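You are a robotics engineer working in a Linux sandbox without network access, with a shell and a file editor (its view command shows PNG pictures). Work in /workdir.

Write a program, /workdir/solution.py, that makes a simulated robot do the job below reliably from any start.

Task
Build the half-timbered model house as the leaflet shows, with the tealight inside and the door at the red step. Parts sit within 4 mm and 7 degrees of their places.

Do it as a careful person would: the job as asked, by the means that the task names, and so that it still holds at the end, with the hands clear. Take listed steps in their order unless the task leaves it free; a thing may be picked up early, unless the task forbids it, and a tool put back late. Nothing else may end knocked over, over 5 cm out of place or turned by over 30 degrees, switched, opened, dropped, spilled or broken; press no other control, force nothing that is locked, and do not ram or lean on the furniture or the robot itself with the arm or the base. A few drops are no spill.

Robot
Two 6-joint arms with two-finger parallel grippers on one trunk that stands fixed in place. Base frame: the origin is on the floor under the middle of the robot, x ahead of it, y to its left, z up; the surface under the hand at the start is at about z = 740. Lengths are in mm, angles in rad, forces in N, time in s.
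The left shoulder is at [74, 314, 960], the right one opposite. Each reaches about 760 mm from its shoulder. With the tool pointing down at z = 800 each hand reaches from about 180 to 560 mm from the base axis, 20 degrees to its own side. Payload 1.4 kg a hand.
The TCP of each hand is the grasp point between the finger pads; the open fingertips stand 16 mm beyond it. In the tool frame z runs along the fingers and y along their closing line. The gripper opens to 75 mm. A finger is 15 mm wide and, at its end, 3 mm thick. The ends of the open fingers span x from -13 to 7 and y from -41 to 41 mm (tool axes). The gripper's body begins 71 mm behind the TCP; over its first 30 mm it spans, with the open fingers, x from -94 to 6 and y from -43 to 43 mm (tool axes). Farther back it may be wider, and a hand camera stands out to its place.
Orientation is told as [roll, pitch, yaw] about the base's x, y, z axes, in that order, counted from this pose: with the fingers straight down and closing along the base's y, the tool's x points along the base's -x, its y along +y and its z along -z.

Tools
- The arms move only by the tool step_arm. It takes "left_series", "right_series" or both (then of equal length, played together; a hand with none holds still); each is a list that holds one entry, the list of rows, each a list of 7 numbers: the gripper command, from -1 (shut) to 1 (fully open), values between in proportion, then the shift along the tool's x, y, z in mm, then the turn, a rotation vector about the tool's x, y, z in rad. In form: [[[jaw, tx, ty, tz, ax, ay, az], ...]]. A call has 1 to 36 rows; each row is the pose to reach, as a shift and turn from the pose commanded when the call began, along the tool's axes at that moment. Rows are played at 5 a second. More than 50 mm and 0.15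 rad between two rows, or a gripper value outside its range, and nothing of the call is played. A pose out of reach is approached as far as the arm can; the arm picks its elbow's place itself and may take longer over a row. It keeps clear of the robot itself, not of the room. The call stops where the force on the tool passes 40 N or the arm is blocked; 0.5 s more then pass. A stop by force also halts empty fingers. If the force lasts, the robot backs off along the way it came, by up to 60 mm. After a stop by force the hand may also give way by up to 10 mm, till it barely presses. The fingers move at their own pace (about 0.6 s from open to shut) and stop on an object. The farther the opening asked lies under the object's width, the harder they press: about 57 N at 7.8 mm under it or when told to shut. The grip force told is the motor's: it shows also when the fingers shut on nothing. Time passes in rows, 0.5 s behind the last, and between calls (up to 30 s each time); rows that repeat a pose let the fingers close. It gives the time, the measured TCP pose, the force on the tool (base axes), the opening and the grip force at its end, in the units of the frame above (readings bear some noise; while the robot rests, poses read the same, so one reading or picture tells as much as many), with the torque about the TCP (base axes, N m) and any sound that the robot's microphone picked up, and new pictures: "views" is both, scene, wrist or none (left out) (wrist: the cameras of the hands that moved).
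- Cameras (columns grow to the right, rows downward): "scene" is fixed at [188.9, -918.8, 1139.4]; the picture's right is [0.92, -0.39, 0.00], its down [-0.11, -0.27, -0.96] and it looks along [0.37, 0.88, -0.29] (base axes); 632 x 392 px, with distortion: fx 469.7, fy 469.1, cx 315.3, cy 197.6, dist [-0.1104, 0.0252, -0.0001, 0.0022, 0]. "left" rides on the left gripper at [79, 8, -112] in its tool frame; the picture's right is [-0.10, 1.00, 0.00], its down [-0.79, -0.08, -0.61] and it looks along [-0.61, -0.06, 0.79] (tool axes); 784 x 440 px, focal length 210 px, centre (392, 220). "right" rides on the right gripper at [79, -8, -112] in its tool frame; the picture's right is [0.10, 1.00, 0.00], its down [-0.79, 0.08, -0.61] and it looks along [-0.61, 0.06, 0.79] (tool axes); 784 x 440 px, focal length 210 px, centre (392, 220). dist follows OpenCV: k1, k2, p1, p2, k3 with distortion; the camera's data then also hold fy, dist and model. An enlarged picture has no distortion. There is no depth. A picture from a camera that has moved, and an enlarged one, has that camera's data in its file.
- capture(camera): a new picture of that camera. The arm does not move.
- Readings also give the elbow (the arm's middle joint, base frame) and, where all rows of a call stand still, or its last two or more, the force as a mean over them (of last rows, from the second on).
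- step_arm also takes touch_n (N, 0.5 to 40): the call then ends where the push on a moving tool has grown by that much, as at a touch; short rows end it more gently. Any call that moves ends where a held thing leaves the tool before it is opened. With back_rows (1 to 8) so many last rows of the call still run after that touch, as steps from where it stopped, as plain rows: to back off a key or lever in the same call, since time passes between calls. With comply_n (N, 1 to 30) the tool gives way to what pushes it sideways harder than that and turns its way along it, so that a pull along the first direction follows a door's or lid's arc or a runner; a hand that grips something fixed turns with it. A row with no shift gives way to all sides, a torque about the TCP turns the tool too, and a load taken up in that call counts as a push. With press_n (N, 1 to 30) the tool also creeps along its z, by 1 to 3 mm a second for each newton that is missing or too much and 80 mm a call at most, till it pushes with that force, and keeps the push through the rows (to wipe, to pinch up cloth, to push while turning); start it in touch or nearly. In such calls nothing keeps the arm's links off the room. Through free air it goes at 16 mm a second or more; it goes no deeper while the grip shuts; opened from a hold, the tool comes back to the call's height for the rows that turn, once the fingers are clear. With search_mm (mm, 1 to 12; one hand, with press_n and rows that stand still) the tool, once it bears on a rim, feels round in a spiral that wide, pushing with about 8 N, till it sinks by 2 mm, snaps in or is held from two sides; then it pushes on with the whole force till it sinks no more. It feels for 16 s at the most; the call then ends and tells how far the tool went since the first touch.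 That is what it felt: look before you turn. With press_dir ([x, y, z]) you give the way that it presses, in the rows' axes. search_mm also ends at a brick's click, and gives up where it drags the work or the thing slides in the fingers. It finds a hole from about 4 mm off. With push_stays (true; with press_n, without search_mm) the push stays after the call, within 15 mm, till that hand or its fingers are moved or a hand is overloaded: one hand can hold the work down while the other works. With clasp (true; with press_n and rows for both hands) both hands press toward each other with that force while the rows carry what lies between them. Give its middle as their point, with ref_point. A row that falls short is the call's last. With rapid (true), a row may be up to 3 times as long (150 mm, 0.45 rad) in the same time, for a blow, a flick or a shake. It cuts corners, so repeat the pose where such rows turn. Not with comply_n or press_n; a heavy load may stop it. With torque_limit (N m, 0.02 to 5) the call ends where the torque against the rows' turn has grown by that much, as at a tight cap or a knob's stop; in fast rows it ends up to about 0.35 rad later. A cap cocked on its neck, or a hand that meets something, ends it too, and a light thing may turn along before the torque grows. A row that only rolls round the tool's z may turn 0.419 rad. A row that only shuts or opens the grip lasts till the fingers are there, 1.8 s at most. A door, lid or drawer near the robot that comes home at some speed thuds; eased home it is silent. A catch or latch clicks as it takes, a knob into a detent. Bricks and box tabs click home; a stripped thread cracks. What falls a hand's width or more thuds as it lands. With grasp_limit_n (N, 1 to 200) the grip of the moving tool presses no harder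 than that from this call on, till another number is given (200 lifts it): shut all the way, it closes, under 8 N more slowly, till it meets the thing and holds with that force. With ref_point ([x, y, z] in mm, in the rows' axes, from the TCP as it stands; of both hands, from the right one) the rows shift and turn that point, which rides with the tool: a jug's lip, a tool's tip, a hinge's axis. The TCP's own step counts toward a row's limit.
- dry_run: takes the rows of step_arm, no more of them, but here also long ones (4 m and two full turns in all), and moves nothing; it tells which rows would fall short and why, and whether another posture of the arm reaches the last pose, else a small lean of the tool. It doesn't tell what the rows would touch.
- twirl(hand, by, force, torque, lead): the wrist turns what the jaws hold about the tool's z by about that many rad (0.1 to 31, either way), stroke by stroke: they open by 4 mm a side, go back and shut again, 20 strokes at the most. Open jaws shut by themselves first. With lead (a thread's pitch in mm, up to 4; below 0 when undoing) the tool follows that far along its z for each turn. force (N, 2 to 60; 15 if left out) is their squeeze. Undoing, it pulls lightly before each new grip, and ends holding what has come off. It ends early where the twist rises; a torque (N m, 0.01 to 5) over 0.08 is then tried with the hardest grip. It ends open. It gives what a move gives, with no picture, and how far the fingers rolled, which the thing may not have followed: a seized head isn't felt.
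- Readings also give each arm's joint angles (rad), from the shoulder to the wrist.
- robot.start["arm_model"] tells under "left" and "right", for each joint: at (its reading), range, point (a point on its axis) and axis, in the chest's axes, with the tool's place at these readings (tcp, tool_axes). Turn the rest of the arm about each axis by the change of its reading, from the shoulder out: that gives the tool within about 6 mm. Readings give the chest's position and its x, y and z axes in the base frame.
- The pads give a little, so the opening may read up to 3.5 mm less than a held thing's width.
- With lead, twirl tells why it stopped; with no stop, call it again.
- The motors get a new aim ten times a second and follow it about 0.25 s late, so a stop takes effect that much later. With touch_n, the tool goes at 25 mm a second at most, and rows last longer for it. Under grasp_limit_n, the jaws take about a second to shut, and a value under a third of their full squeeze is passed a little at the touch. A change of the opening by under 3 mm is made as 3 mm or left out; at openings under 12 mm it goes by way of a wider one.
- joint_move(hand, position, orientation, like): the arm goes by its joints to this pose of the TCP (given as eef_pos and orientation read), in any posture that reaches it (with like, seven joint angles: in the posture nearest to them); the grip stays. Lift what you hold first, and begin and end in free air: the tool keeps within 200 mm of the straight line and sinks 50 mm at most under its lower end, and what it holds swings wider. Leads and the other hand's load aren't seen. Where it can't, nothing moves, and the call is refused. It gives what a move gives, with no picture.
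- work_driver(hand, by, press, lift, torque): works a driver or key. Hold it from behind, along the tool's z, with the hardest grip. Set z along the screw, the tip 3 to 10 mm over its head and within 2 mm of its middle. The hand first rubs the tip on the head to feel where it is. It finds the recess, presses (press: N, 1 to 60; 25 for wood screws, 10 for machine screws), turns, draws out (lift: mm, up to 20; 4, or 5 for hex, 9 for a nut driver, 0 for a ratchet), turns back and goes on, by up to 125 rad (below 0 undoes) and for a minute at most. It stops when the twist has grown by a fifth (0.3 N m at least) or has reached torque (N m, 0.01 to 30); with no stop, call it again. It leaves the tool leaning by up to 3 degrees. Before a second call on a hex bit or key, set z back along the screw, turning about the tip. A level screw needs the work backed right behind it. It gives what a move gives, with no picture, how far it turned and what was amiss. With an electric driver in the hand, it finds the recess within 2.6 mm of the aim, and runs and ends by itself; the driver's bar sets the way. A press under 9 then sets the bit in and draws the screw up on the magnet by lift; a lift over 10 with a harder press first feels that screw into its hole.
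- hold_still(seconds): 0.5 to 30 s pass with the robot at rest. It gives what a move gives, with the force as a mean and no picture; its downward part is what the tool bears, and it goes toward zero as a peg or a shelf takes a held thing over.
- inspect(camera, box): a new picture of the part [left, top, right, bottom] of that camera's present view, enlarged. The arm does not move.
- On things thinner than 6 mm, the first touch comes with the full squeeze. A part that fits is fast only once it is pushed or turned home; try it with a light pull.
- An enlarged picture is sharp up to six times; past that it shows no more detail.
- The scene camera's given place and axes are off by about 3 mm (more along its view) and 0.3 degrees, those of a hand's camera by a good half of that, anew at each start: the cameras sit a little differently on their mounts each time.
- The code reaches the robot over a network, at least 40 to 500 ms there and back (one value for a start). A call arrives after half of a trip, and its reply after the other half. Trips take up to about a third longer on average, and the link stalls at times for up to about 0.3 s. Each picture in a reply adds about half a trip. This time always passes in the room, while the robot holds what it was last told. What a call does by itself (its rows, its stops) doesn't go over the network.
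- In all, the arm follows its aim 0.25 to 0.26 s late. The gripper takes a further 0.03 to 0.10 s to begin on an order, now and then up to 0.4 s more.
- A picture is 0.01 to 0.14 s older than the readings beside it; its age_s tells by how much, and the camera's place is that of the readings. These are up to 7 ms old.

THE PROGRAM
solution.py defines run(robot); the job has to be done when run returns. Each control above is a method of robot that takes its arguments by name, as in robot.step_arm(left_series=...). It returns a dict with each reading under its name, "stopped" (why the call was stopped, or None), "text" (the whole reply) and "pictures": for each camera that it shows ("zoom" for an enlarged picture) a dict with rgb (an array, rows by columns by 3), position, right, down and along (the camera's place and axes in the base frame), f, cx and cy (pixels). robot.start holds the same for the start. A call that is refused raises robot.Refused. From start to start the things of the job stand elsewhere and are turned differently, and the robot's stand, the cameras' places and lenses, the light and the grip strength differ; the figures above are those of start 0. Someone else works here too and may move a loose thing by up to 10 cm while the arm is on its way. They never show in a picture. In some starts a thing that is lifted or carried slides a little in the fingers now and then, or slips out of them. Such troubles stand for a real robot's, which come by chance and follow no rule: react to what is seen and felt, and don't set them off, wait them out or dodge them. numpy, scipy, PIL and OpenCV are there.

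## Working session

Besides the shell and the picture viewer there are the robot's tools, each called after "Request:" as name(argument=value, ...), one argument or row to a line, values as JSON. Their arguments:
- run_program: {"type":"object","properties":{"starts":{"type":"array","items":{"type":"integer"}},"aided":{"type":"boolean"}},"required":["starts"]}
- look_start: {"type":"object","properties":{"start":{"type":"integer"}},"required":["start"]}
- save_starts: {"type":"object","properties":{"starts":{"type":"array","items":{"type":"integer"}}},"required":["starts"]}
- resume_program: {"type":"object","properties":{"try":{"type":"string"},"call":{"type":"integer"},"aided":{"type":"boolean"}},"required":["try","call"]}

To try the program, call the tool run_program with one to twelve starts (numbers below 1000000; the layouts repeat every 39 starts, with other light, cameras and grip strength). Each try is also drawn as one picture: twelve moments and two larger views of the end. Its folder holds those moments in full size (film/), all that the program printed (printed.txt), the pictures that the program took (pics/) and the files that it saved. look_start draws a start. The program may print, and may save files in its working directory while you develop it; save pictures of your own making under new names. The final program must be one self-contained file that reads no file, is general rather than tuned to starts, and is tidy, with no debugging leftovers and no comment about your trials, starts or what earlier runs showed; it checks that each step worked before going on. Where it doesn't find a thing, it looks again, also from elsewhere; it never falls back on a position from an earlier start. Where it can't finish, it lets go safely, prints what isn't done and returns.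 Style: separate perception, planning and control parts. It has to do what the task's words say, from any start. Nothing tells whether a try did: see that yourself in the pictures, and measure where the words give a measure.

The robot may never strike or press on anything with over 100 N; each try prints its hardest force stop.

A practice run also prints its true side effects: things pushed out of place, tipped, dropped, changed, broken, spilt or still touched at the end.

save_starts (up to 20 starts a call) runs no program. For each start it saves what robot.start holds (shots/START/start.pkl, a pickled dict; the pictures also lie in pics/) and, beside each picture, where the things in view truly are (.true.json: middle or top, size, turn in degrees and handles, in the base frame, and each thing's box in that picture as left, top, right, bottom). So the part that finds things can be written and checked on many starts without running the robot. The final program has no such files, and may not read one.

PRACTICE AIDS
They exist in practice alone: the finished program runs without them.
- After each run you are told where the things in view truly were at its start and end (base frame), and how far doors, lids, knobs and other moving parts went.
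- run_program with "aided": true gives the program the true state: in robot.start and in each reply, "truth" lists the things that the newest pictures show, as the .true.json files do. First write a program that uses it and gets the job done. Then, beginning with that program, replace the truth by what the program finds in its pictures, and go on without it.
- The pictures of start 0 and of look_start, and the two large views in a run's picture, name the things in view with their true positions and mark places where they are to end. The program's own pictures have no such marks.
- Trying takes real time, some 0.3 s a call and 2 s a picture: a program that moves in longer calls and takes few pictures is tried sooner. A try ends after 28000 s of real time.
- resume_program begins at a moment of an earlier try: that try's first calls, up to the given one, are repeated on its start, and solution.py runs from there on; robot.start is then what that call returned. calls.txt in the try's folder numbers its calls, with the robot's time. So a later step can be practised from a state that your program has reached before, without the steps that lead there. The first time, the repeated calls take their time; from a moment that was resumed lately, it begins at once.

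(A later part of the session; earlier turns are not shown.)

```bash
cd /workdir && cat src/55_plan.py
```

```text
# ======================================================================
# Planning: which hand takes a part how, and the ways to and from it
# ======================================================================

LEANS = np.r_[-70:-40:5, -40:40:10, 40:71:5] * DEG
SIDE_LEANS = np.r_[-90, -80, 80, 90] * DEG  # for parts that can come to lie on a side
SLACK_TURNS = np.array([-45, -30, -15, 15, 30, 45]) * DEG  # the closing fingers turn a loose part
SLACK_TILTS = np.array([-9, -6, -3, 3, 6, 9]) * DEG  # a racked part gives way in its slot
REGRASP_COST, SNAG_COST = 2.5, 2.0
OUT_OF_REACH = 12.0  # what a place costs at which a hand can't work
ENTRY_GAP = 3.0
FINGER_GAP, HELD_FINGER_GAP = 0.4, -1.5  # a measured grip may seem to reach into the part
HAND_CORNERS = np.vstack([PALM.corners, CAMERA_MOUNT.corners])


class Goal:
    """A pose for a part on a support (None: the table), which guides it over the given depth."""

    def __init__(self, support, place, depth, final=False):
        self.support, self.place, self.depth, self.final = support, place, depth, final

    @property
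    def pose(self):
        return self.place if self.support is None else self.support.pose @ self.place

    @property
    def way_out(self):
        return self.pose[:3, 2] if self.depth else UP

    def variants(self, kind):
        return [Goal(self.support, self.place @ turn, self.depth, self.final) for turn in kind.turns]


class Grips:
    """Ways to hold a kind of part: the tool's poses in the part's frame, with widths and costs."""

    def __init__(self, kind):
        leans = np.r_[LEANS, SIDE_LEANS if kind.falls and not kind.fallen_holds else []]
        rows = [(point, angle - np.pi / 2 + flip, lean, width, cost, fallen)
                for fallen, holds in enumerate((kind.holds, kind.fallen_holds)) for point, angle, width, cost in holds
                for flip in (0, np.pi) for lean in (leans if width > 10 else LEANS)]
        pads, rolls, leans, self.widths, self.costs, fallen = (np.array(column, float) for column in zip(*rows))
        turns = rot_z(rolls) @ rot_y(leans) @ FINGERS_DOWN
        self.tools = pose(pads - PAD * turns[:, :, 2], turns)
        if kind.fallen_holds:
            self.tools[fallen > 0] = pose(rotation=np.round(kind.falls[0]).T) @ self.tools[fallen > 0]
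        self.pads = apply(self.tools, (0, 0, PAD))
        self.bearings = np.unique(np.round(np.c_[rolls, leans, fallen], 3), axis=0, return_inverse=True)[1].ravel()
        self.makeshift = self.costs >= MAKESHIFT
        self.usual = (np.round(leans / DEG) % 10 == 0) & (self.costs < 0.39)
        self.plain = self.usual & (np.round(leans / DEG) % 20 == 0) & (np.round(rolls / DEG) % 45 == 0)
        self.costs += 0.7 * np.minimum(np.abs(leans) / (45 * DEG), 1.6) ** 2


grips_for = functools.cache(Grips)


def guided_depth(thing):
    """How far a thing has to be drawn out of where it is."""
    if thing.support is None:
        return 0.0
    return thing.kind.depth if thing.support.kind is PLINTH else RACK_DEPTH


def slack_turns(kind):
    """The angles by which the closing fingers may have to turn a loose part, with their costs."""
    return [(0.0, 0.0)] + [(angle, 1.5 + 4.2 * (abs(angle) / kind.slack) ** 1.4) for angle in SLACK_TURNS if abs(angle) < kind.slack + DEG]


def posture_costs(hand, tools, margin=0.0):
    """The cost of reaching each tool pose; infinite where the arm can't."""
    q = joints_for(tools, hand.side)
    costs = np.full(q.shape[:-1], np.inf)
    near = joint_room(q) > -0.12
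    q = q[near]
    room = joint_room(q - hand.error_at(q)) - margin
    costs[near] = np.where(room > 0, 1.5 * np.maximum(1 - room / 0.4, 0) ** 2 + 0.4 * (q[:, 4] - np.pi / 2) ** 2, np.inf)
    return costs


def free_height(depth):
    """About how far a part that is guided over this depth has to rise to be carried off."""
    return depth + (45 if depth > 50 else 18)


def is_like(tools, tool):
    """Which of the tool's poses lie within a finger's length and a few degrees of a given one."""
    cosines = ((tools[..., :3, :3] * tool[:3, :3]).sum((-1, -2)) - 1) / 2
    return (np.linalg.norm(tools[..., :3, 3] - tool[:3, 3], axis=-1) < 30) & (cosines > np.cos(12 * DEG))


def station_costs(room, tools, ways, depth):
    """Rough costs of working at these tool poses, with a part that is guided along the ways."""
    costs = posture_costs(room.hand, shifted(tools, ways * free_height(depth)))
    near = np.isfinite(costs)
    corners = apply(tools[near], HAND_CORNERS)
    clear = (corners[..., 2] - look_up(room.heights, corners)).min(-1) > 0
    clear &= room.link_headroom(chain(joints_for(tools[near], room.hand.side), room.hand.side)[0]) > -8
    costs[near] = np.where(clear, (costs[near] + posture_costs(room.hand, tools[near])) / 2, np.inf)
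    costs[near] += sum(SNAG_COST * is_like(tools[near], snag) for snag in room.hand.snags)
    return costs


def costs_at_rests(room, kind, rests, wanted, slack=0.0):
    """Rough costs of working at each rest with each of the wanted grips."""
    places = np.reshape([rest.pose for rest in rests], (-1, 1, 4, 4))
    places = pose(places[..., :3, 3], rot_z(slack) @ places[..., :3, :3])
    return station_costs(room, places @ grips_for(kind).tools[wanted], UP, 0)


def least_at_rests(rooms, kind, rests, grip_costs):
    """The least rough cost at each rest, given what each grip costs with each hand."""
    return np.hstack([costs_at_rests(room, kind, rests, np.isfinite(costs)) + costs[np.isfinite(costs)]
                      for room, costs in zip(rooms, grip_costs)]).min(1, initial=np.inf)


class Leg:
    """Corners of a way from a station into free air, as shifts of the tool, and the hand's opening on it."""

    def __init__(self, cost=np.inf, corners=(), opening=FULL_OPENING):
        self.cost, self.corners, self.opening = cost, corners, opening


def empty_leg(room, part, tool, openings, stick=(), least=FINGER_GAP):
    """The best way for the hand, bare or with a stick, to a part that stands in the room, or away from it."""
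    across = tool[:3, 1]
    upward = UP if stick else unit(UP - across * across[2])
    directions = [-tool[:3, 2]] + ([upward] if upward @ tool[:3, 2] > -0.97 else [])
    best, crowded = Leg(), room.including(part)
    for (opening, cost), direction in itertools.product(openings, directions):
        bodies = hand_bodies(opening)
        ends, rest = bodies[:2] + list(stick), bodies[2:]
        way = cost < best.cost and crowded.way_to_free_air(tool, np.zeros(3), direction, cover_of(ends + rest), 30)
        if not way:
            continue
        tools = shifted(tool, way[0][1::2])
        cost += np.linalg.norm(way[0][-1]) / 400
        cost += room.tightness(min(room.floor_clearance(rest, tools), clearance(rest, tools, crowded.bodies)), 3.5)
        if cost < best.cost and min(room.floor_clearance(ends, tools) + room.allowance, clearance(ends, tools, [part], least)) > least:
            cost += room.tightness(clearance(ends, tools, room.bodies), 2.0)
            if cost < best.cost:
                best = Leg(cost, [way[0][-1]], opening)
    return best


def laden_leg(room, kind, grip, width, tool, depth):
    """The best way for a hand with a part in it between free air and the part's seat."""
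    held = [(kind.hull, inverse(grip))]
    movers = hand_bodies(width)
    out = (tool @ inverse(grip))[:3, 2] if depth else UP
    home = unit((arm_base(room.hand.side) - tool[:3, 3]) * [1, 1, 0])
    guided = out * (depth + ENTRY_GAP)
    for cost, direction in ((0.0, out), (0.2, unit(UP + 0.5 * home)), (0.4, unit(UP + 1.5 * home))):
        way = room.way_to_free_air(tool, guided, direction, cover_of(movers + held), 10)
        if not way:
            continue
        offsets, entry = way
        tools = shifted(tool, offsets)
        if cost and clearance(held, tools[entry + 1::2], room.bodies) < 1.2:
            continue
        cost += room.tightness(min(room.floor_clearance(movers[2:], tools[:1]), clearance(movers[2:], tools[::2], room.bodies)), 3.5)
        cost += room.tightness(clearance(movers[:2], tools[::2], room.bodies), 2.0)
        if np.isfinite(cost):
            return Leg(cost, [guided, offsets[-1]], width)
    return Leg()


class Taking:
    """A hand takes a part: the grip that it ends with, and the tool's pose on the part as it lies."""

    def __init__(self, room, kind, place, depth, grip, station, width, cost):
        self.hand, self.grip, self.station, self.width = room.hand, grip, station, width
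        tool = place @ station
        slack = gap(grip, station)[1]
        gaps = (FULL_OPENING,) if slack > 12 * DEG else (24, 14)
        self.approach = empty_leg(room, Body(kind.hull, place), tool,
                                  [(min(width + extra, FULL_OPENING), 0.6 * k) for k, extra in enumerate(gaps)])
        self.lift = laden_leg(room, kind, grip, width, tool, depth) if np.isfinite(self.approach.cost) else Leg()
        self.cost = cost + self.approach.cost + self.lift.cost


class Setting:
    """A hand sets a part down at a goal."""

    def __init__(self, room, kind, goal, grip, width, cost=0.0, least=FINGER_GAP):
        self.hand, self.goal, self.grip = room.hand, goal, grip
        tool = goal.pose @ grip
        self.entry = laden_leg(room, kind, grip, width, tool, goal.depth)
        openings = [(min(width + extra, FULL_OPENING), 0.4 * k) for k, extra in enumerate((18, 11))]
        self.retreat = empty_leg(room, Body(kind.hull, goal.pose), tool, openings, (), least) if np.isfinite(self.entry.cost) else Leg()
        self.cost = cost + self.entry.cost + self.retreat.cost


class Takings:
    """All ways for one hand to take a part that lies at a given pose, checked only when asked for."""

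    def __init__(self, room, kind, place, depth, slack=True):
        self.room, self.kind, self.place, self.depth = room, kind, place, depth
        self.grips = grips = grips_for(kind)
        tweaks = [(rot_exp(place[2, :3] * angle), cost) for angle, cost in slack_turns(kind) if slack and depth == 0 or not angle]
        if slack and depth == RACK_DEPTH:
            along = np.cross(grips.tools[:, :3, 1], UP)
            tweaks += [(Rotation.from_rotvec(along * angle).as_matrix(), 0.3 + (angle / (4.5 * DEG)) ** 2) for angle in SLACK_TILTS]
        self.stations = np.array([turned_about(grips.tools, grips.pads, turn) for turn, _ in tweaks])
        self.rough = station_costs(room, place @ self.stations, place[:3, 2] if depth else UP, depth)
        self.rough += grips.costs + np.array([cost for _, cost in tweaks])[:, None]
        self.costs = self.rough.min(0)
        self.checked = {}

    def check(self, number):
        """The best real taking with this grip; its cost replaces the rough one."""
        if number not in self.checked:
            grips = self.grips
            tries = [Taking(self.room, self.kind, self.place, self.depth, grips.tools[number], self.stations[k, number],
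                            grips.widths[number], self.rough[k, number])
                     for k in np.argsort(self.rough[:, number])[:2] if np.isfinite(self.rough[k, number])]
            self.checked[number] = min(tries, key=lambda each: each.cost)
            self.costs[number] = self.checked[number].cost
        return self.checked[number]

    def least_cost(self, most=6):
        for _ in range(most):
            if np.isinf(self.costs.min()) or self.costs.argmin() in self.checked:
                break
            self.check(self.costs.argmin())
        return min((each.cost for each in self.checked.values()), default=np.inf)

    def narrowed(self):
        """Drops all grips but some of different bearings that pass the check, and gives the costs."""
        costs, bearings = np.full_like(self.costs, np.inf), set()
        for number in np.argsort(self.costs)[:np.isfinite(self.costs).sum()]:
            if len(bearings) == 20 or len(self.checked) > (70 if self.place[2, 2] > 0.99 else 400):
                break
            if self.grips.bearings[number] not in bearings and np.isfinite(self.check(number).cost):
                costs[number] = self.costs[number]
                bearings.add(self.grips.bearings[number])
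        self.costs = costs
        return costs


class Settings:
    """All ways for one hand to set a part down at a goal, checked only when asked for."""

    def __init__(self, room, kind, goal, wanted=slice(None)):
        self.room, self.kind, self.goals, self.grips = room, kind, goal.variants(kind), grips_for(kind)
        tools = np.array([each.pose for each in self.goals])[:, None] @ self.grips.tools[wanted]
        self.costs = np.full((len(self.goals), len(self.grips.tools)), np.inf)
        self.costs[:, wanted] = station_costs(room, tools, goal.way_out, goal.depth)
        self.costs[:, self.grips.makeshift & goal.final] = np.inf
        self.checked = {}

    def check(self, turn, number):
        if (turn, number) not in self.checked:
            self.checked[turn, number] = Setting(self.room, self.kind, self.goals[turn], self.grips.tools[number],
                                                 self.grips.widths[number], self.costs[turn, number])
            self.costs[turn, number] = self.checked[turn, number].cost
        return self.checked[turn, number]

    def narrowed(self):
        """Drops all grips but some of different bearings that pass the check, and gives the least cost of each."""
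        totals, costs, bearings = self.costs + self.grips.costs, np.full_like(self.costs, np.inf), set()
        for turn, number in zip(*np.unravel_index(np.argsort(totals, None)[:np.isfinite(totals).sum()], totals.shape)):
            if len(bearings) == 20 or len(self.checked) > 70:
                break
            if self.grips.bearings[number] not in bearings and np.isfinite(self.check(turn, number).cost):
                costs[turn, number] = self.costs[turn, number]
                bearings.add(self.grips.bearings[number])
        self.costs = costs
        return costs.min(0)


class Transfer:
    def __init__(self, taking=None, setting=None):
        self.taking, self.setting, self.thing = taking, setting, None
        self.cost = np.inf if taking is None else taking.cost + setting.cost


def rough_cost(pairs):
    return min((takings.costs + settings.costs).min() for takings, settings in pairs)


def best_transfer(pairs, most=60, limit=np.inf):
    """The cheapest transfer among pairs of takings and settings of the same hand."""
    best = Transfer()
    for _ in range(most):
        totals = [takings.costs + settings.costs for takings, settings in pairs]
        pick = int(np.argmin([total.min() for total in totals]))
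        if totals[pick].min() >= min(best.cost - 0.5, limit):
            break
        (takings, settings), (turn, number) = pairs[pick], np.unravel_index(totals[pick].argmin(), totals[pick].shape)
        if np.isfinite(takings.check(number).cost):
            best = min(best, Transfer(takings.check(number), settings.check(turn, number)), key=lambda each: each.cost)
    return best


class Planner:
    def __init__(self, world):
        self.world, self.ground, self.rng = world, None, np.random.default_rng(0)
        self.waiting = {}  # for each hand, the joint angles at which it waits while the other works
        self.allowance = 0.0

    def standing(self, without=()):
        """The robot's stand and the things, but for some; those in a hand or lost don't count."""
        return [Body(STAND_BERTH, np.eye(4))] + [Body(thing.kind.hull, thing.pose) for thing in self.world.things
                                                 if thing not in without and thing.support not in self.world.hands and thing.known]

    def loose_parts(self):
        return [thing for thing in self.world.things if thing.support is None and thing.known and thing.kind.holds]

    def free_table(self, bodies, overhang):
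        """How far each cell of the map lies from these bodies, from foreign things and from the table's edge."""
        return np.minimum(distance_within(Room(None, self.ground.heights, bodies).heights <= TABLE_Z),
                          self.ground.inland + overhang)

    def room(self, hand, without=(), other_joints=()):
        """The room for one hand, without some things; the other arm waits, or stands in each of the given postures."""
        other = self.world.other(hand)
        bodies = self.standing(without) + [Body(PILLAR, pose(arm_base(other.side)))]
        movers = [(HAND_BERTH, np.eye(4))] + [(thing.kind.hull, thing.place) for thing in self.world.riders(other)]
        for joints in other_joints or [self.waiting[other]]:
            points, _, tool = chain(joints, other.side)
            bodies += [Body(shape, tool @ inner) for shape, inner in movers]
            bodies += [Body(LINK_BERTH, pose(centre)) for centre in link_balls(points)]
        return Room(hand, self.ground.heights, bodies, allowance=self.allowance)

    def room_beside(self, hand, thing, tool, width):
        """The room for a hand that works on a part in the other hand, whose tool stands at this pose."""
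        room = self.room(hand, [thing], [joints_for(tool, -hand.side)])
        other = [Body(shape, tool @ inner) for shape, inner in hand_bodies(width, FINGER_BERTHS)]
        return Room(hand, room.floor, self.standing([thing]) + other, room.heights)

    def takings(self, thing):
        return [Takings(self.room(hand, [thing]), thing.kind, thing.pose, guided_depth(thing)) for hand in self.world.hands]

    @staticmethod
    def pairs(all_takings, goal):
        return [(takings, Settings(takings.room, takings.kind, goal, np.isfinite(takings.costs))) for takings in all_takings]

    def next_transfer(self, things, goals):
        """Which of the like things to move next, toward which of the goals, and how; None if there is no way."""
        kind, takings = things[0].kind, [self.takings(thing) for thing in things]
        pairs = [[self.pairs(each, goal) for goal in goals] for each in takings]
        to_take = [min(OUT_OF_REACH, *(each.costs.min() for each in both)) for both in takings]
        to_set = [min(OUT_OF_REACH, *((Settings(each.room, kind, goal).costs + each.grips.costs).min() for each in takings[0]))
                  for goal in goals]
        rough = np.minimum([[rough_cost(each) for each in row] for row in pairs], np.add.outer(to_take, to_set) + 2 * REGRASP_COST)
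        matched = sorted(zip(*linear_sum_assignment(rough ** 2)), key=lambda match: rough[match])
        best = Transfer()
        for i, j in matched:
            transfer = best_transfer(pairs[i][j], limit=best.cost)
            if transfer.cost < best.cost:
                best, transfer.thing = transfer, things[i]
            if best.cost < 2 * REGRASP_COST:
                return best
        others = sorted(set(np.ndindex(rough.shape)) - set(matched), key=lambda match: rough[match])
        for i, j in matched + others[:4] * (best.thing is None):
            transfer = best_transfer(pairs[i][j])
            cost, transfer = min((transfer.cost, transfer), self.regrasp(things[i], takings[i], goals[j], best.cost), key=lambda each: each[0])
            if cost < best.cost:
                transfer.thing = things[i]
                return transfer
        return best if best.thing else None

    def rests_for(self, thing, bodies):
        """Goals at which a part can be left for a new grip: in a rack, upright on the table, or lying as it has fallen."""
        kind, loose = thing.kind, thing.support is None
        racks = [(rack, place) for rack in self.world.things for racked, place in RACKED.get(rack.kind, ())
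                 if np.allclose(racked.hull.high[:2], kind.hull.high[:2]) and kind.depth == racked.depth]
        turns = np.arange(0, 4, 1 if kind.stand else 2) * np.pi / 2
        rests = [Goal(rack, place @ pose(rotation=rot_z(turn)), RACK_DEPTH) for rack, place in racks for turn in turns
                 if all(gap(rider.place, place)[0] > 15 for rider in self.world.riders(rack) if rider is not thing)]
        if not racks or loose and not kind.stand:
            rests += self.table_rests(kind, bodies)
        if loose and thing.pose[2, 2] < 0.9 and kind.falls:
            sides = [fall @ turn[:3, :3] for fall in kind.falls for turn in kind.turns]
            rests += self.table_rests(kind, bodies, max(sides, key=lambda side: side[2] @ thing.pose[2, :3]))
        return rests

    def table_rests(self, kind, bodies, turn=np.eye(3)):
        """Free spots on the table, with as many in a narrow nook as in a like patch of open room."""
        free, count = self.free_table(bodies, 3), 80000
        places = pose(self.rng.uniform((200, -620, 0), (720, 620, 0), (count, 3)), rot_z(self.rng.uniform(-np.pi, np.pi, count)))
        places = places @ kind.lying(turn, TABLE_Z)
        places = places[look_up(free, apply(places, kind.hull.solids[0].corners)).min(1) > 15]
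        _, patches, crowds = np.unique(np.round(spot_of(places) / 50), return_inverse=True, return_counts=True)
        places = places[np.argsort(self.rng.random(len(places)) * crowds[patches])[:3000]]
        return [Goal(None, place, 0.0) for place in places[look_up(free, apply(places, kind.hull.cover)).min(1) > 15]]

    def shortlist(self, costs, count):
        """The numbers of some low costs: the lowest first, and then more and more widely picked ones."""
        luck = self.rng.gumbel(size=len(costs))
        picks = np.concatenate([np.argsort(costs - weight * luck)[:count // 3] for weight in (0, 0.3, 1)])
        return [number for number in dict.fromkeys(picks) if np.isfinite(costs[number])]

    def regrasp(self, thing, takings, goal, limit=np.inf):
        """The cost of reaching a goal by way of one rest, or else of a few, and the transfer to the first."""
        kind, rests = thing.kind, self.rests_for(thing, self.standing([thing]))
        grips, rooms = grips_for(kind), [each.room for each in takings]
        finals = [Settings(room, kind, goal) for room in rooms]
        there = least_at_rests(rooms, kind, rests, [each.narrowed() for each in takings])
        onward = least_at_rests(rooms, kind, rests, [each.narrowed() + grips.costs for each in finals]) + REGRASP_COST
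        best = limit, Transfer()
        for k in self.shortlist(there + onward, 18):
            if there[k] + onward[k] < best[0] - 1.5:
                first = best_transfer(self.pairs(takings, rests[k]), 12)
                second = [(Takings(each.room, kind, rests[k].pose, rests[k].depth, False), each) for each in finals]
                if first.cost < best[0]:
                    onward[k] = REGRASP_COST + best_transfer(second, 20).cost
                    best = min(best, (first.cost + onward[k], first), key=lambda each: each[0])
        if np.isinf(best[0]) and np.isfinite(there).any() and np.isfinite(onward).any():
            links = [np.hstack([costs_at_rests(room, kind, rests, grips.usual, angle) + grips.costs[grips.usual] / 2 for room in rooms])
                     + cost for angle, cost in slack_turns(kind)]
            leaving, coming = np.min(links, 0), links[0]
            onward = (leaving + (coming + onward[:, None]).min(0)).min(1) + REGRASP_COST
            for _ in range(2):
                onward = np.minimum(onward, (leaving + (coming + onward[:, None]).min(0)).min(1) + REGRASP_COST)
            for k in self.shortlist(there + onward, 45):
                first = best_transfer(self.pairs(takings, rests[k]), 12)
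                if np.isfinite(first.cost):
                    return first.cost + onward[k], first
        return best

    def clearing(self, thing, kept_free):
        """A transfer that takes a part off some room that is needed, to where it is easy to take again."""
        kind, takings = thing.kind, self.takings(thing)
        grips, rests = grips_for(kind), self.rests_for(thing, self.standing([thing]) + kept_free)
        later = [each.room.including(kept_free[-1]) for each in takings]
        there = least_at_rests([each.room for each in takings], kind, rests, [each.narrowed() for each in takings])
        again = least_at_rests(later, kind, rests, [np.where(grips.plain, grips.costs, np.inf)] * 2)
        best = Transfer()
        for k in self.shortlist(there + np.minimum(again, 8), 12):
            transfer = best_transfer(self.pairs(takings, rests[k]), 12)
            if transfer.cost < best.cost:
                transfer.cost += min(Takings(room, kind, transfer.setting.goal.pose, 0.0, False).least_cost() for room in later)
                best = min(best, transfer, key=lambda each: each.cost)
        best.thing = thing
        return best if np.isfinite(best.cost) else None

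    def setting_for(self, hand, thing, goals):
        """The best way to set down a held thing as it now sits in the fingers."""
        room, grip = self.room(hand), inverse(thing.place)
        costs = np.array([station_costs(room, (goal.pose @ grip)[None], goal.way_out, goal.depth)[0] for goal in goals])
        tries = [Setting(room, thing.kind, goals[k], grip, hand.opening, costs[k], HELD_FINGER_GAP) for k in self.shortlist(costs, 24)]
        return min((each for each in tries if np.isfinite(each.cost)), key=lambda each: each.cost, default=None)
```

```bash
cd /workdir && cat src/65_crew.py src/58_move.py && cat dev/state.py && cat /tmp/t74.py
```

```text
# ======================================================================
# Control: both arms, and their ways through free air
# ======================================================================


class Crew:
    def __init__(self, robot):
        self.world = world = World()
        self.arms = {hand: Arm(robot, world, hand) for hand in map(world.add_hand, ("left", "right"))}
        self.cameras = {hand: Camera(arm) for hand, arm in self.arms.items()}
        self.planner, self.rng = Planner(world), np.random.default_rng(1)

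    def held(self, hand):
        return next(iter(self.world.riders(hand)), None)

    def cover(self, hand, opening=None):
        """Points that stand for the hand and what it holds."""
        movers = hand_bodies(hand.opening) + ([] if opening is None else hand_bodies(opening)[:2])
        return cover_of(movers + [(thing.kind.hull, thing.place) for thing in self.world.riders(hand)])

    def go_to(self, hand, joints, opening=None):
        room = self.planner.room(hand, other_joints=[self.world.other(hand).joints])
        corners, dip = room.route(hand.joints, joints, self.cover(hand, opening), self.rng)
        if dip > TRAVEL_GAP / 2:
            raise Trouble(f"the {hand.name} arm has no clear way")
        self.arms[hand].travel(corners, opening)

    def step_aside(self, hand):
        """Sends a hand to where it waits and watches."""
        if np.abs(hand.joints - self.planner.waiting[hand]).max() > 0.1:
            self.go_to(hand, self.planner.waiting[hand], None if self.held(hand) else FULL_OPENING)

    def make_way_for(self, hand):
        """Has the other hand step aside; if this one is in its way, this one goes first."""
        try:
            self.step_aside(self.world.other(hand))
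        except Trouble:
            self.step_aside(hand)
            self.step_aside(self.world.other(hand))

    def post_watcher(self, hand, thing, setting):
        """Has the other hand look at a held part's goal from the side that this hand's camera can't see."""
        watcher, goal = self.world.other(hand), setting.goal
        tool = goal.pose @ inverse(thing.place)
        postures = [hand.joints] + [joints_for(each, hand.side) for each in (tool, shifted(tool, setting.retreat.corners[-1]))]
        room = self.planner.room(watcher, other_joints=postures)
        screens = [Body(each.kind.hull, each.pose) for each in self.world.riders(goal.support)]
        screens += [Body(shape, shifted(tool, goal.depth * goal.way_out) @ inner) for shape, inner in hand_bodies(hand.opening)[2:]]
        points = apply(shifted(goal.pose, (goal.depth + ENTRY_GAP) * goal.way_out), self.rng.choice(thing.kind.hull.cover, 10))
        joints = watching_joints(room, points, tool[:3, 1], screens, self.rng)
        if joints is not None:
            with contextlib.suppress(Trouble):
                self.go_to(watcher, joints)

    def choose_waiting(self, house):
        for hand in self.world.hands:
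            joints = waiting_joints(self.planner.room(hand), house, np.random.default_rng(0))
            self.planner.waiting[hand] = self.planner.waiting[hand] if joints is None else joints

    @staticmethod
    @contextlib.contextmanager
    def noting_snags(hand, tool):
        """After trouble with a pose of the tool, plans prefer other poses."""
        try:
            yield
        except Trouble:
            hand.snags.append(tool)
            raise

    @contextlib.contextmanager
    def way_out(self, hand, *tools):
        """On trouble in close quarters, the hand backs out through these poses."""
        try:
            yield
        except Trouble:
            with contextlib.suppress(Trouble):
                self.arms[hand].glide(*tools)
            raise
# ======================================================================
# Planning: passing a fallen part from hand to hand, and the choice of the next move
# ======================================================================

HANDING_ZONE = np.array([[260.0, -90.0, 1000.0], [460.0, 90.0, 1130.0]])
HANDING_LEG = 110.0  # about how far each hand has to draw back to be clear of the other


class Handing:
    """One hand picks a fallen part up and holds it out; the other takes it over by a proper hold."""

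    def __init__(self, planner, thing, picking, place, grip, width, cost):
        self.thing, self.picking, self.held_out = thing, picking, place @ picking.grip
        self.hand, self.grip, self.station, self.width = planner.world.other(picking.hand), grip, grip, width
        part, tool = Body(thing.kind.hull, place), place @ grip
        self.approach = empty_leg(planner.room_beside(self.hand, thing, self.held_out, picking.width), part, tool, [(width + 26, 0.0)])
        self.retreat = empty_leg(planner.room_beside(picking.hand, thing, tool, width), part, self.held_out, [(picking.width + 20, 0.0)])
        self.cost = cost + picking.cost + self.approach.cost + self.retreat.cost


def handings_after(planner, thing, picking):
    """Some ways to go on from picking a part up."""
    def costs_for(hand, tools):
        return posture_costs(hand, tools) + posture_costs(hand, tools @ pose((0, 0, -HANDING_LEG)))

    grips, count = grips_for(thing.kind), 30000
    places = pose(planner.rng.uniform(*HANDING_ZONE, (count, 3)), Rotation.random(count, planner.rng).as_matrix())
    giving = costs_for(picking.hand, places @ picking.grip)
    best, numbers = np.argsort(giving)[:3000], np.flatnonzero(grips.usual)
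    costs = costs_for(planner.world.other(picking.hand), places[best, None] @ grips.tools[numbers])
    costs += giving[best, None] + grips.costs[numbers]
    for i, k in zip(*np.unravel_index(np.array(planner.shortlist(costs.ravel(), 18), int), costs.shape)):
        yield Handing(planner, thing, picking, places[best[i]], grips.tools[numbers[k]], grips.widths[numbers[k]], costs[i, k])


def plan_handing(planner, thing):
    """A way to get a proper hold on a part that has fallen over; None if there is none."""
    if not thing.kind.fallen_holds or thing.pose[2, 2] > 0.9:
        return None
    pickings = [each.check(number) for each in planner.takings(thing) for number in np.flatnonzero(np.isfinite(each.narrowed()))]
    best = None
    for picking in sorted(pickings, key=lambda each: each.cost)[:8]:
        for handing in handings_after(planner, thing, picking):
            if handing.cost < (best.cost if best else np.inf):
                best = handing
        if best and best.cost < picking.cost + 3:
            break
    return best


def plan_move(planner, things, goals):
    """The next move toward having one of some like parts at one of the goals; None if there is none."""
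    for allowance in (0.0, TIGHT_ALLOWANCE):
        planner.allowance = allowance
        if transfer := planner.next_transfer(things, goals):
            return transfer.taking.cost > AWKWARD and plan_fetch(planner, transfer.thing) or transfer
        plans = plan_handing, functools.partial(plan_fetch, stuck=True), plan_raking, plan_unblocking
        moves = (plan(planner, thing) for plan in plans for thing in things)
        if move := next(filter(None, moves), None):
            return move
    return None
exec(open('/workdir/dev/snap.py').read().split("if __name__")[0])
def state(d,n=None):
    """planner as it was before the step at call n (None: the last)"""
    fs=sorted(glob.glob(f'/workdir/{d}/state/*.pkl')); f=fs[-1] if n is None else f'/workdir/{d}/state/{n:04d}.pkl'
    W,_,waiting,arms,cams=U(open(f,'rb')).load(); G=next(g for x in fs[::-1] if x<=f and (g:=U(open(x,'rb')).load()[1])); G.outlooks=[]
    PL=Planner(W); PL.ground=G; PL.waiting=waiting; return W,PL
def fp(p): return '(%.0f,%.0f,%.0f y%.0f)'%(*p[:3,3],yaw_of(p)/DEG)
def why(PL,t,goals):
    for tk in PL.takings(t):
        ok=np.flatnonzero(np.isfinite(tk.costs)); good=[k for k in ok[:80] if np.isfinite(tk.check(k).cost)]
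        print(t.kind.name,fp(t.pose),tk.room.hand.name,'rough',len(ok),'approach',sum(np.isfinite(x.approach.cost) for x in tk.checked.values()),'good',[(int(k),round(tk.costs[k],1)) for k in good][:8])
        for g in goals:
            S=Settings(tk.room,t.kind,g); ok=np.argwhere(np.isfinite(S.costs))[:80]; good=[(int(k),round(S.costs[u,k],1)) for u,k in ok if np.isfinite(S.check(u,k).cost)]
            print('   set',fp(g.pose),'rough',len(ok),'entry',sum(np.isfinite(x.entry.cost) for x in S.checked.values()),good[:8])
def goals_of(W,kind): return [Goal(W.things[0],pl,kind.depth,True) for st in LEAFLET for k,pl in st if k is kind]
exec(open('/workdir/dev/state.py').read())
run=sys.argv[1]; name=sys.argv[2]; spot=np.array(eval(sys.argv[3]),float)
for n in map(int,sys.argv[4:]):
    W,h,v,tr=snap(run,n); S=Sight(W); PL=Planner(W)
    ts=[t for t in W.things if t.kind.name==name and not t.built]; t=min(ts,key=lambda t:np.linalg.norm(t.pose[:2,3]-spot)*t.known)
    W.reset(t,None,UNSEEN,ON_TABLE)
    boards=[e for e in W.things if e.kind in BOARD_TOPS]
    floors=Room(None,np.full(MAP_SIZE,TABLE_Z),[b for b in PL.standing([t]) if b.high[2]<TABLE_Z+55]).heights; wide=cv2.dilate(floors,disc(20))
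    al=lambda p:(np.linalg.norm(p[:,:2]-spot,axis=1)<160)&in_work_area(p)&(look_up(wide,p)>p[:,2]-5)
    t0=time.time(); q=S.find([v],t,al,boards,floors)
    print(n,'q%.2f'%q,fp(t.pose),t.pose[2,:3],'%.1fs'%(time.time()-t0))
```

```bash
cd /workdir && cat src/57_site.py && cat src/60_control.py
```

```text
# ======================================================================
# Planning: where the house is built, and where the cameras look from
# ======================================================================

HOUSE_ROOM = Shape([block(-115, 115, -90, 90, 0, 245, WOOD)])
DEMANDING = (PLASTER_PANEL, BRICK_PANEL, WINDOW_PANEL, DOOR_PANEL, FRAME, GABLE, RIDGE, ROOF)
CLEARING_COST = 3.0


@functools.cache
def seat_tools(kind):
    """For each seat of a kind: the grips with which the hand clears the house, and their tool poses over the seat."""
    grips, bodies, out = grips_for(kind), [], []
    for step in LEAFLET:
        bodies += [Body(each.hull, place) for each, place in step]
        for seat in (place for each, place in step if each is kind):
            others = [body for body in bodies if body.place is not seat]
            ways = [(number, seat @ turn @ grips.tools[number]) for turn in kind.turns for number in np.flatnonzero(grips.usual)]
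            numbers, tools = zip(*(way for way in ways
                                   if clearance(hand_bodies(grips.widths[way[0]] + 11), way[1][None], others) > 3))
            out.append((np.array(numbers), shifted(np.array(tools), seat[:3, 2] * (45 if kind is ROOF else free_height(kind.depth)))))
    return out


def site_costs(planner, sites):
    """How hard the house would be to build with the plinth at each site."""
    total = np.zeros(len(sites))
    for kind in DEMANDING:
        things = [thing for thing in planner.world.things if thing.kind is kind and thing.known]
        grips = grips_for(kind)
        over_table = apply(grips.tools, HAND_CORNERS)[..., 2].min(1) + kind.stand > 6
        anew = np.where(over_table, grips.costs + 2 * REGRASP_COST, np.inf)
        costs = np.full((len(sites), len(seat_tools(kind)), len(things)), 25.0)
        for hand, takings in zip(planner.world.hands, zip(*map(planner.takings, things))):
            rests = things[0].support is None or any(np.isfinite(each.costs).any() for each in takings)
            taking = np.array([np.minimum(each.costs, anew if rests else np.inf) for each in takings])
            for seat, (numbers, tools) in enumerate(seat_tools(kind)):
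                setting = posture_costs(hand, sites[:, None] @ tools, 0.03)
                costs[:, seat] = np.minimum(costs[:, seat], (1.5 * setting[:, None] + taking[:, numbers]).min(-1))
        total += [matrix[linear_sum_assignment(matrix)].sum() for matrix in costs]
    return total


def best_sites(planner, plinth, shoves, without):
    """Some of the sites that shoves lead to, the best first: each with its cost, its first shove and the way there."""
    leeway = Leeway(planner.free_table(planner.standing([plinth] + without), 25), PLINTH)
    outcomes = Outcomes(plinth, leeway, np.array(list(shoves), int), 7,
                        lambda spots: (spots.real < max(450, plinth.pose[0, 3] + 20)) & (np.abs(spots.imag - 30) < 220))
    efforts = outcomes.efforts + np.maximum(45 - outcomes.gaps, 0) / 12
    luck = np.random.default_rng(0).gumbel(size=len(efforts))
    tried = np.r_[0, np.argsort(0.7 * efforts + np.abs(outcomes.places[:, 0, 3] - 310) / 25 - luck)[:250]]
    totals = efforts[tried] + site_costs(planner, outcomes.places[tried]) - 1.0 * (tried == 0)
    return [(totals[k], shoves.get(outcomes.routes[tried[k], 0]), outcomes.sweep(tried[k])) for k in np.argsort(totals)[:40]]


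def plan_site(planner, plinth):
    """The next step toward a site where the arms reach the whole house: a shove, a transfer that clears the way, or None."""
    shoves = possible_shoves([planner.room(hand, [plinth]) for hand in planner.world.hands], plinth)
    cost, shove, sweep = best_sites(planner, plinth, shoves, [])[0]
    loose = planner.loose_parts()
    options = []
    for free_cost, _, way in best_sites(planner, plinth, shoves, loose):
        in_the_way = [thing for thing in loose
                      if clearance([(PLINTH.hull, np.eye(4))], way[1:], [Body(thing.kind.hull, thing.pose)]) < NEAR] if len(way) > 1 else []
        if in_the_way:
            options.append((free_cost + CLEARING_COST * len(in_the_way), in_the_way, way))
    for free_cost, in_the_way, way in sorted(options, key=lambda option: option[0])[:3]:
        kept_free = [Body(PLINTH.hull, place) for place in way] + [Body(HOUSE_ROOM, way[-1])]
        transfer = free_cost < cost and planner.clearing(in_the_way[0], kept_free)
        if transfer:
            return transfer, way[-1]
    return shove, sweep[-1]


def viewpoint(room, cover, target, distance, elevation, rng, penalty):
    """Joint angles from which the hand's camera has a view of a point; the penalty judges joints and camera places."""
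    hand, count = room.hand, 5000
    distances = distance * rng.uniform(0.8, 1.3, count)
    elevations = np.clip(elevation + rng.normal(0, 0.2, count), 0.25, 1.5)
    aside = rng.uniform((-0.6, 0.3), (0.6, 0.55), (count, 2))  # of the point in the picture, away from the fingers
    toward = rot_z(rng.uniform(-np.pi, np.pi, count)) @ rot_y(np.pi / 2 + elevations)
    turns = toward @ rot_z(np.pi / 2 + rng.normal(0, 0.7, count)) @ rot_y(aside[:, 0]) @ rot_x(-aside[:, 1])
    cameras = target - toward[:, :, 2] * distances[:, None]
    q = joints_for(pose(cameras, turns) @ inverse(hand.camera.place), hand.side)
    costs = 3 * np.log(distances / distance) ** 2 + 3 * (elevations - elevation) ** 2 + 0.3 * (q[:, 4] - np.pi / 2) ** 2
    near = joint_room(q) > 0.2
    q, costs = q[near], costs[near]
    costs += np.linalg.norm((q - hand.joints) * JOINT_WEIGHTS, axis=1) / 1500 + penalty(q, cameras[near])
    best = np.argsort(costs)[:250]
    best = best[room.headroom(q[best], cover) > 25] if len(best) else best
    return q[best[0]] if len(best) else None


def waiting_joints(room, house, rng):
    """A posture out of the other arm's way, with the house in view."""
    side = room.hand.side

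    def in_the_way(q, _):
        points, _, tools = chain(q, side)
        spots = np.concatenate([points[:, 2:5], apply(tools, HAND_CORNERS), tools[:, None, :3, 3]], 1)
        return np.maximum(300 + side * spots[..., 1].T, 0).max(0) / 30 + np.maximum(tools[:, 0, 3] - 380, 0) / 100

    return viewpoint(room, cover_of(hand_bodies(FULL_OPENING)), apply(house, (0, 0, 125)), 450, 30 * DEG, rng, in_the_way)


def watching_joints(room, points, face, screens, rng):
    """A posture with a view of some points, along a given line and past some bodies.

    None if the present one will do, or there is none.
    """
    hand, spot = room.hand, points.mean(0)

    def poorness(_, cameras):
        hidden = [np.any([body.shape.cast(apply(body.back, point), (cameras - point) @ body.place[:3, :3])[0] < 1
                          for body in screens], 0) for point in points]
        crossing = np.maximum(hand.side * (cameras[:, 1] - spot[1]) + 100, 0)
        return 8 * np.maximum(0.55 - np.abs(unit(spot - cameras) @ face), 0) + 4 * np.mean(hidden, 0) + crossing / 150

    across, down, along = apply(inverse(hand.camera.pose), spot)
    present = poorness(None, hand.camera.pose[None, :3, 3])[0] if abs(across) < 1.5 * along and 0.1 < -down / along < 0.9 else np.inf
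    joints = None if present < 1.6 else viewpoint(room, cover_of(hand_bodies(FULL_OPENING)), spot, 420, 30 * DEG, rng, poorness)
    if joints is None or poorness(None, (forward(joints, hand.side) @ hand.camera.place)[None, :3, 3])[0] > present - 0.5:
        return None
    return joints
# ======================================================================
# Control: moving the soft arms along planned ways
# ======================================================================

ROW_SHIFT, ROW_TURN, MOST_ROWS = 44.0, 0.13, 36
STIFFNESS = np.array([76.0, 80.0, 70.0, 10.5, 10.0, 10.0]) * 1000  # N mm for one rad
FRICTION = np.array([4.5, 15.0, 9.0, 5.0, 9.0, 8.0]) / 1000  # how far a joint lags its command
SHAKE = np.array([6.0, 16.0, -13.0, 8.0, 10.0, 8.0]) / 1000  # just frees every joint
DYING_SHAKE = np.array([2.2, -2.0, 1.8, -1.6, 1.4, -1.2, 1.0, 0.0])[:, None] * SHAKE
STRAIGHT_ELBOW = 0.34
STRETCHED = 0.8  # from this angle of the shoulder on, the arm swings for a while after a move
HARDEST_PUSH, DRAG_PRESS = 14.0, 4.5


class Trouble(Exception):
    """A step didn't go as planned."""


class Missing(Trouble):
    def __init__(self, thing):
        super().__init__(f"the {thing.kind.name} isn't where it was")
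        self.thing = thing


def read_pose(reply, name):
    return pose(reply[name + "_eef_pos"], Rotation.from_euler("xyz", reply[name + "_orientation"]).as_matrix() @ FINGERS_DOWN)


def paced(path, side, pace):
    """Picks rows from a dense path of joint angles, easing in and out; at pace 1 they are the longest allowed."""
    tools = forward(path, side)
    shifts = np.linalg.norm(np.diff(tools[:, :3, 3], axis=0), axis=1)
    turns = np.linalg.norm(np.diff(tools[:, :3, :3], axis=0), axis=(1, 2)) * ROOT_HALF
    effort = np.r_[0, np.cumsum(np.maximum(shifts / ROW_SHIFT, turns / ROW_TURN) + 1e-9)]
    for count in itertools.count(1):
        steps = np.minimum(pace, 0.35 * np.minimum(np.arange(1, count + 1), np.arange(count, 0, -1)))
        if steps.sum() >= effort[-1]:
            marks = np.cumsum(steps) / steps.sum() * effort[-1]
            return np.stack([np.interp(marks, effort, column) for column in path.T], 1)


def against_friction(start, rows):
    """Leads each joint by its lag, in the direction in which it is about to move."""
    before, after = np.vstack([start, start, rows])[:len(rows)], np.vstack([rows, rows[-1], rows[-1]])[2:]
    return rows + FRICTION * np.clip((after - before) / (0.3 * FRICTION), -1, 1)


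def push_lead(joints, side, force, point=(0, 0, 0)):
    """How far the commands have to lead the joints for a point on the tool to push with a force."""
    lever = forward(joints, side)[:3, :3] @ point
    return tool_jacobian(joints, side).T @ np.r_[force, np.cross(lever, force)] / STIFFNESS


class Arm:
    """Commands one arm. Rows are joint angles as the motors read them; poses are true ones."""

    def __init__(self, robot, world, hand):
        self.robot, self.world, self.hand = robot, world, hand
        self.command, self.command_known, self.resting = None, False, True
        self.jaw, self.support = FULL_OPENING, 0.4 * UP  # the force that makes up for the arm's sag
        self.take_in(robot.start)

    def take_in(self, reply):
        name = self.hand.name
        self.posture = reply[name + "_joint angles"]
        self.world.take_readings(self.hand, joints_for(read_pose(reply, name), self.hand.side), reply[name + "_width"])

    def take_command(self):
        """Makes the present pose the commanded one, from which all rows count."""
        self.command = forward(self.hand.read_joints, self.hand.side)
        angles = Rotation.from_matrix(self.command[:3, :3] @ FINGERS_DOWN).as_euler("xyz")
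        with contextlib.suppress(self.robot.Refused):
            self.take_in(self.robot.joint_move(hand=self.hand.name, position=self.command[:3, 3].tolist(),
                                               orientation=angles.tolist(), like=self.posture))
            self.command_known = True

    def send(self, tools, jaws, **options):
        """Has the tool go through poses as they are read, in as few calls as the limits allow."""
        while tools:
            series, last = [], self.command
            while tools and len(series) < MOST_ROWS and gap(self.command, last)[1] < 2.4:
                share = 1 / max(1.0, *np.divide(gap(last, tools[0]), (49.0, 0.147)))
                self.jaw = jaws[0] if share < 1 else jaws.pop(0)
                last = blend(last, tools[0], share) if share < 1 else tools.pop(0)
                series.append([float(2 * self.jaw / FULL_OPENING - 1), *pose_twist(inverse(self.command) @ last).tolist()])
            try:
                reply = self.robot.step_arm(**{self.hand.name + "_series": [series]}, **options)
            except self.robot.Refused as refusal:
                raise Trouble(f"a move of the {self.hand.name} arm was refused: {refusal}") from None
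            self.command = last
            self.take_in(reply)
            self.resting = self.hand.joints[1] < STRETCHED and np.linalg.norm(reply[self.hand.name + "_force"]) < 4
            if reply["stopped"] or "out of reach" in reply["text"]:
                self.command, self.command_known = read_pose(reply, self.hand.name), False
                raise Trouble(f"the {self.hand.name} arm stopped: {reply['stopped'] or 'out of reach'}")

    def come_to_rest(self):
        """Waits till the arm has stopped swinging, since a picture is older than its readings."""
        for _ in range(6):
            if not self.resting:
                before = self.hand.pose
                self.take_in(self.robot.hold_still(seconds=0.5))
                self.resting = gap(before, self.hand.pose)[0] < 1.0

    def play(self, rows, jaws=None):
        if not self.command_known:
            self.take_command()
        side, force = self.hand.side, self.support + UP * sum(thing.kind.weight for thing in self.world.riders(self.hand))
        rows = np.array([row + push_lead(row, side, force) for row in rows])
        rows[:, 2] = np.maximum(rows[:, 2], STRAIGHT_ELBOW)
        self.send(list(forward(rows, side)), [self.jaw] * len(rows) if jaws is None else jaws)

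    def rows_for(self, tools):
        rows = self.hand.reading_for(joints_for(tools, self.hand.side))
        if joint_room(rows).min() < -0.05:
            raise Trouble(f"the {self.hand.name} arm can't reach that far")
        return rows

    def travel(self, corners, opening=None):
        """Follows a path of true joint angles through free air."""
        path = np.vstack([np.linspace(a, b, 40) for a, b in zip(corners, corners[1:])])
        rows = paced(self.hand.reading_for(path), self.hand.side, 1.0)
        rows = np.vstack([against_friction(self.hand.read_joints, rows), rows[-1]])
        half = len(rows) // 2
        self.play(rows, [self.jaw] * half + [self.jaw if opening is None else opening] * (len(rows) - half))

    def straight_rows(self, tools, pace):
        rows, at = [], self.hand.pose
        for tool in tools:
            path = self.rows_for(np.array([blend(at, tool, share) for share in np.linspace(0, 1, 12)]))
            rows.append(against_friction(path[0], paced(path, self.hand.side, pace)))
            at = tool
        return np.vstack(rows), path[-1]

    def glide(self, *tools, pace=0.35):
        """Moves the tool along straight lines."""
        rows, end = self.straight_rows(tools, pace)
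        self.play(np.vstack([rows, rows[-1], end]))

    def settle(self, tool, point=(0, 0, 0), within=1.0, pace=0.35, tries=3):
        """Brings a point on the tool to rest at its place, shaking the joints free of their friction."""
        rows, end = self.straight_rows([tool], pace)
        for attempt in range(tries):
            lead_in = rows if attempt == 0 and gap(self.hand.pose, tool)[0] > 6 else np.zeros((0, 6))
            self.play(np.vstack([lead_in, end + DYING_SHAKE]))
            miss = apply(tool, point) - apply(self.hand.pose, point)
            self.support = np.clip(self.support + 0.05 * miss.clip(-3, 3), -2, 2)
            if np.linalg.norm(miss) < within:
                break

    def press(self, tools, forces, point=(0, 0, 0)):
        """Goes through poses and pushes, one for each row, with shaking joints."""
        rows = self.rows_for(np.array(tools)) + [push_lead(self.hand.joints, self.hand.side, force, point) for force in forces]
        self.play(np.vstack([rows + 1.3 * SHAKE * (-1.0) ** np.arange(len(rows))[:, None], rows[-1]]))

    def push(self, tools, tip, force, down):
        """Pushes a load along a path with a point of the tool, and fits the force to how far that lags."""
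        self.press([blend(self.hand.pose, tools[0], share) for share in (0.3, 0.6, 0.9, 1, 1)],
                   np.outer([0, 0.2, 0.5, 0.8, 1], -down * UP), tip)
        applied = 0.0
        for before, tool in zip(tools, tools[1:]):
            way = unit((tool - before)[:3, 3] * (1, 1, 0))
            shares = np.linspace(0, 1, 4 + int(abs(force - applied) / 2))[1:]
            self.press([blend(before, tool, share) for share in shares],
                       np.outer(applied + shares * (force - applied), way) - down * UP, tip)
            lag = (apply(tool, tip) - apply(self.hand.pose, tip)) @ way
            applied, force = force, np.clip(force + 0.08 * np.clip(lag, -15, 15), 0, HARDEST_PUSH)

    def drag(self, tools, tip):
        """Presses a point of the tool on a thing and draws it along a path, briskly so that the point doesn't creep."""
        self.press([blend(self.hand.pose, tools[0], share) for share in (0.3, 0.6, 0.9, 1, 1, 1)],
                   np.outer([0, 0.2, 0.4, 0.6, 0.8, 1], -DRAG_PRESS * UP), tip)
        first, *path = self.rows_for(tools[::2])
        force = DRAG_PRESS * (0.5 * unit((tools[-1] - tools[0])[:3, 3] * (1, 1, 0)) - UP)
        rows = against_friction(first, np.array(path)) + [push_lead(row, self.hand.side, force, tip) for row in path]
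        self.play(np.vstack([rows, rows[-1]]))

    def relax(self):
        self.play([self.hand.read_joints] * 2)

    def set_jaw(self, opening, **options):
        """Opens or shuts the fingers while the arm stays as it is."""
        self.send([self.command] * 2, [opening] * 2, **options)
```

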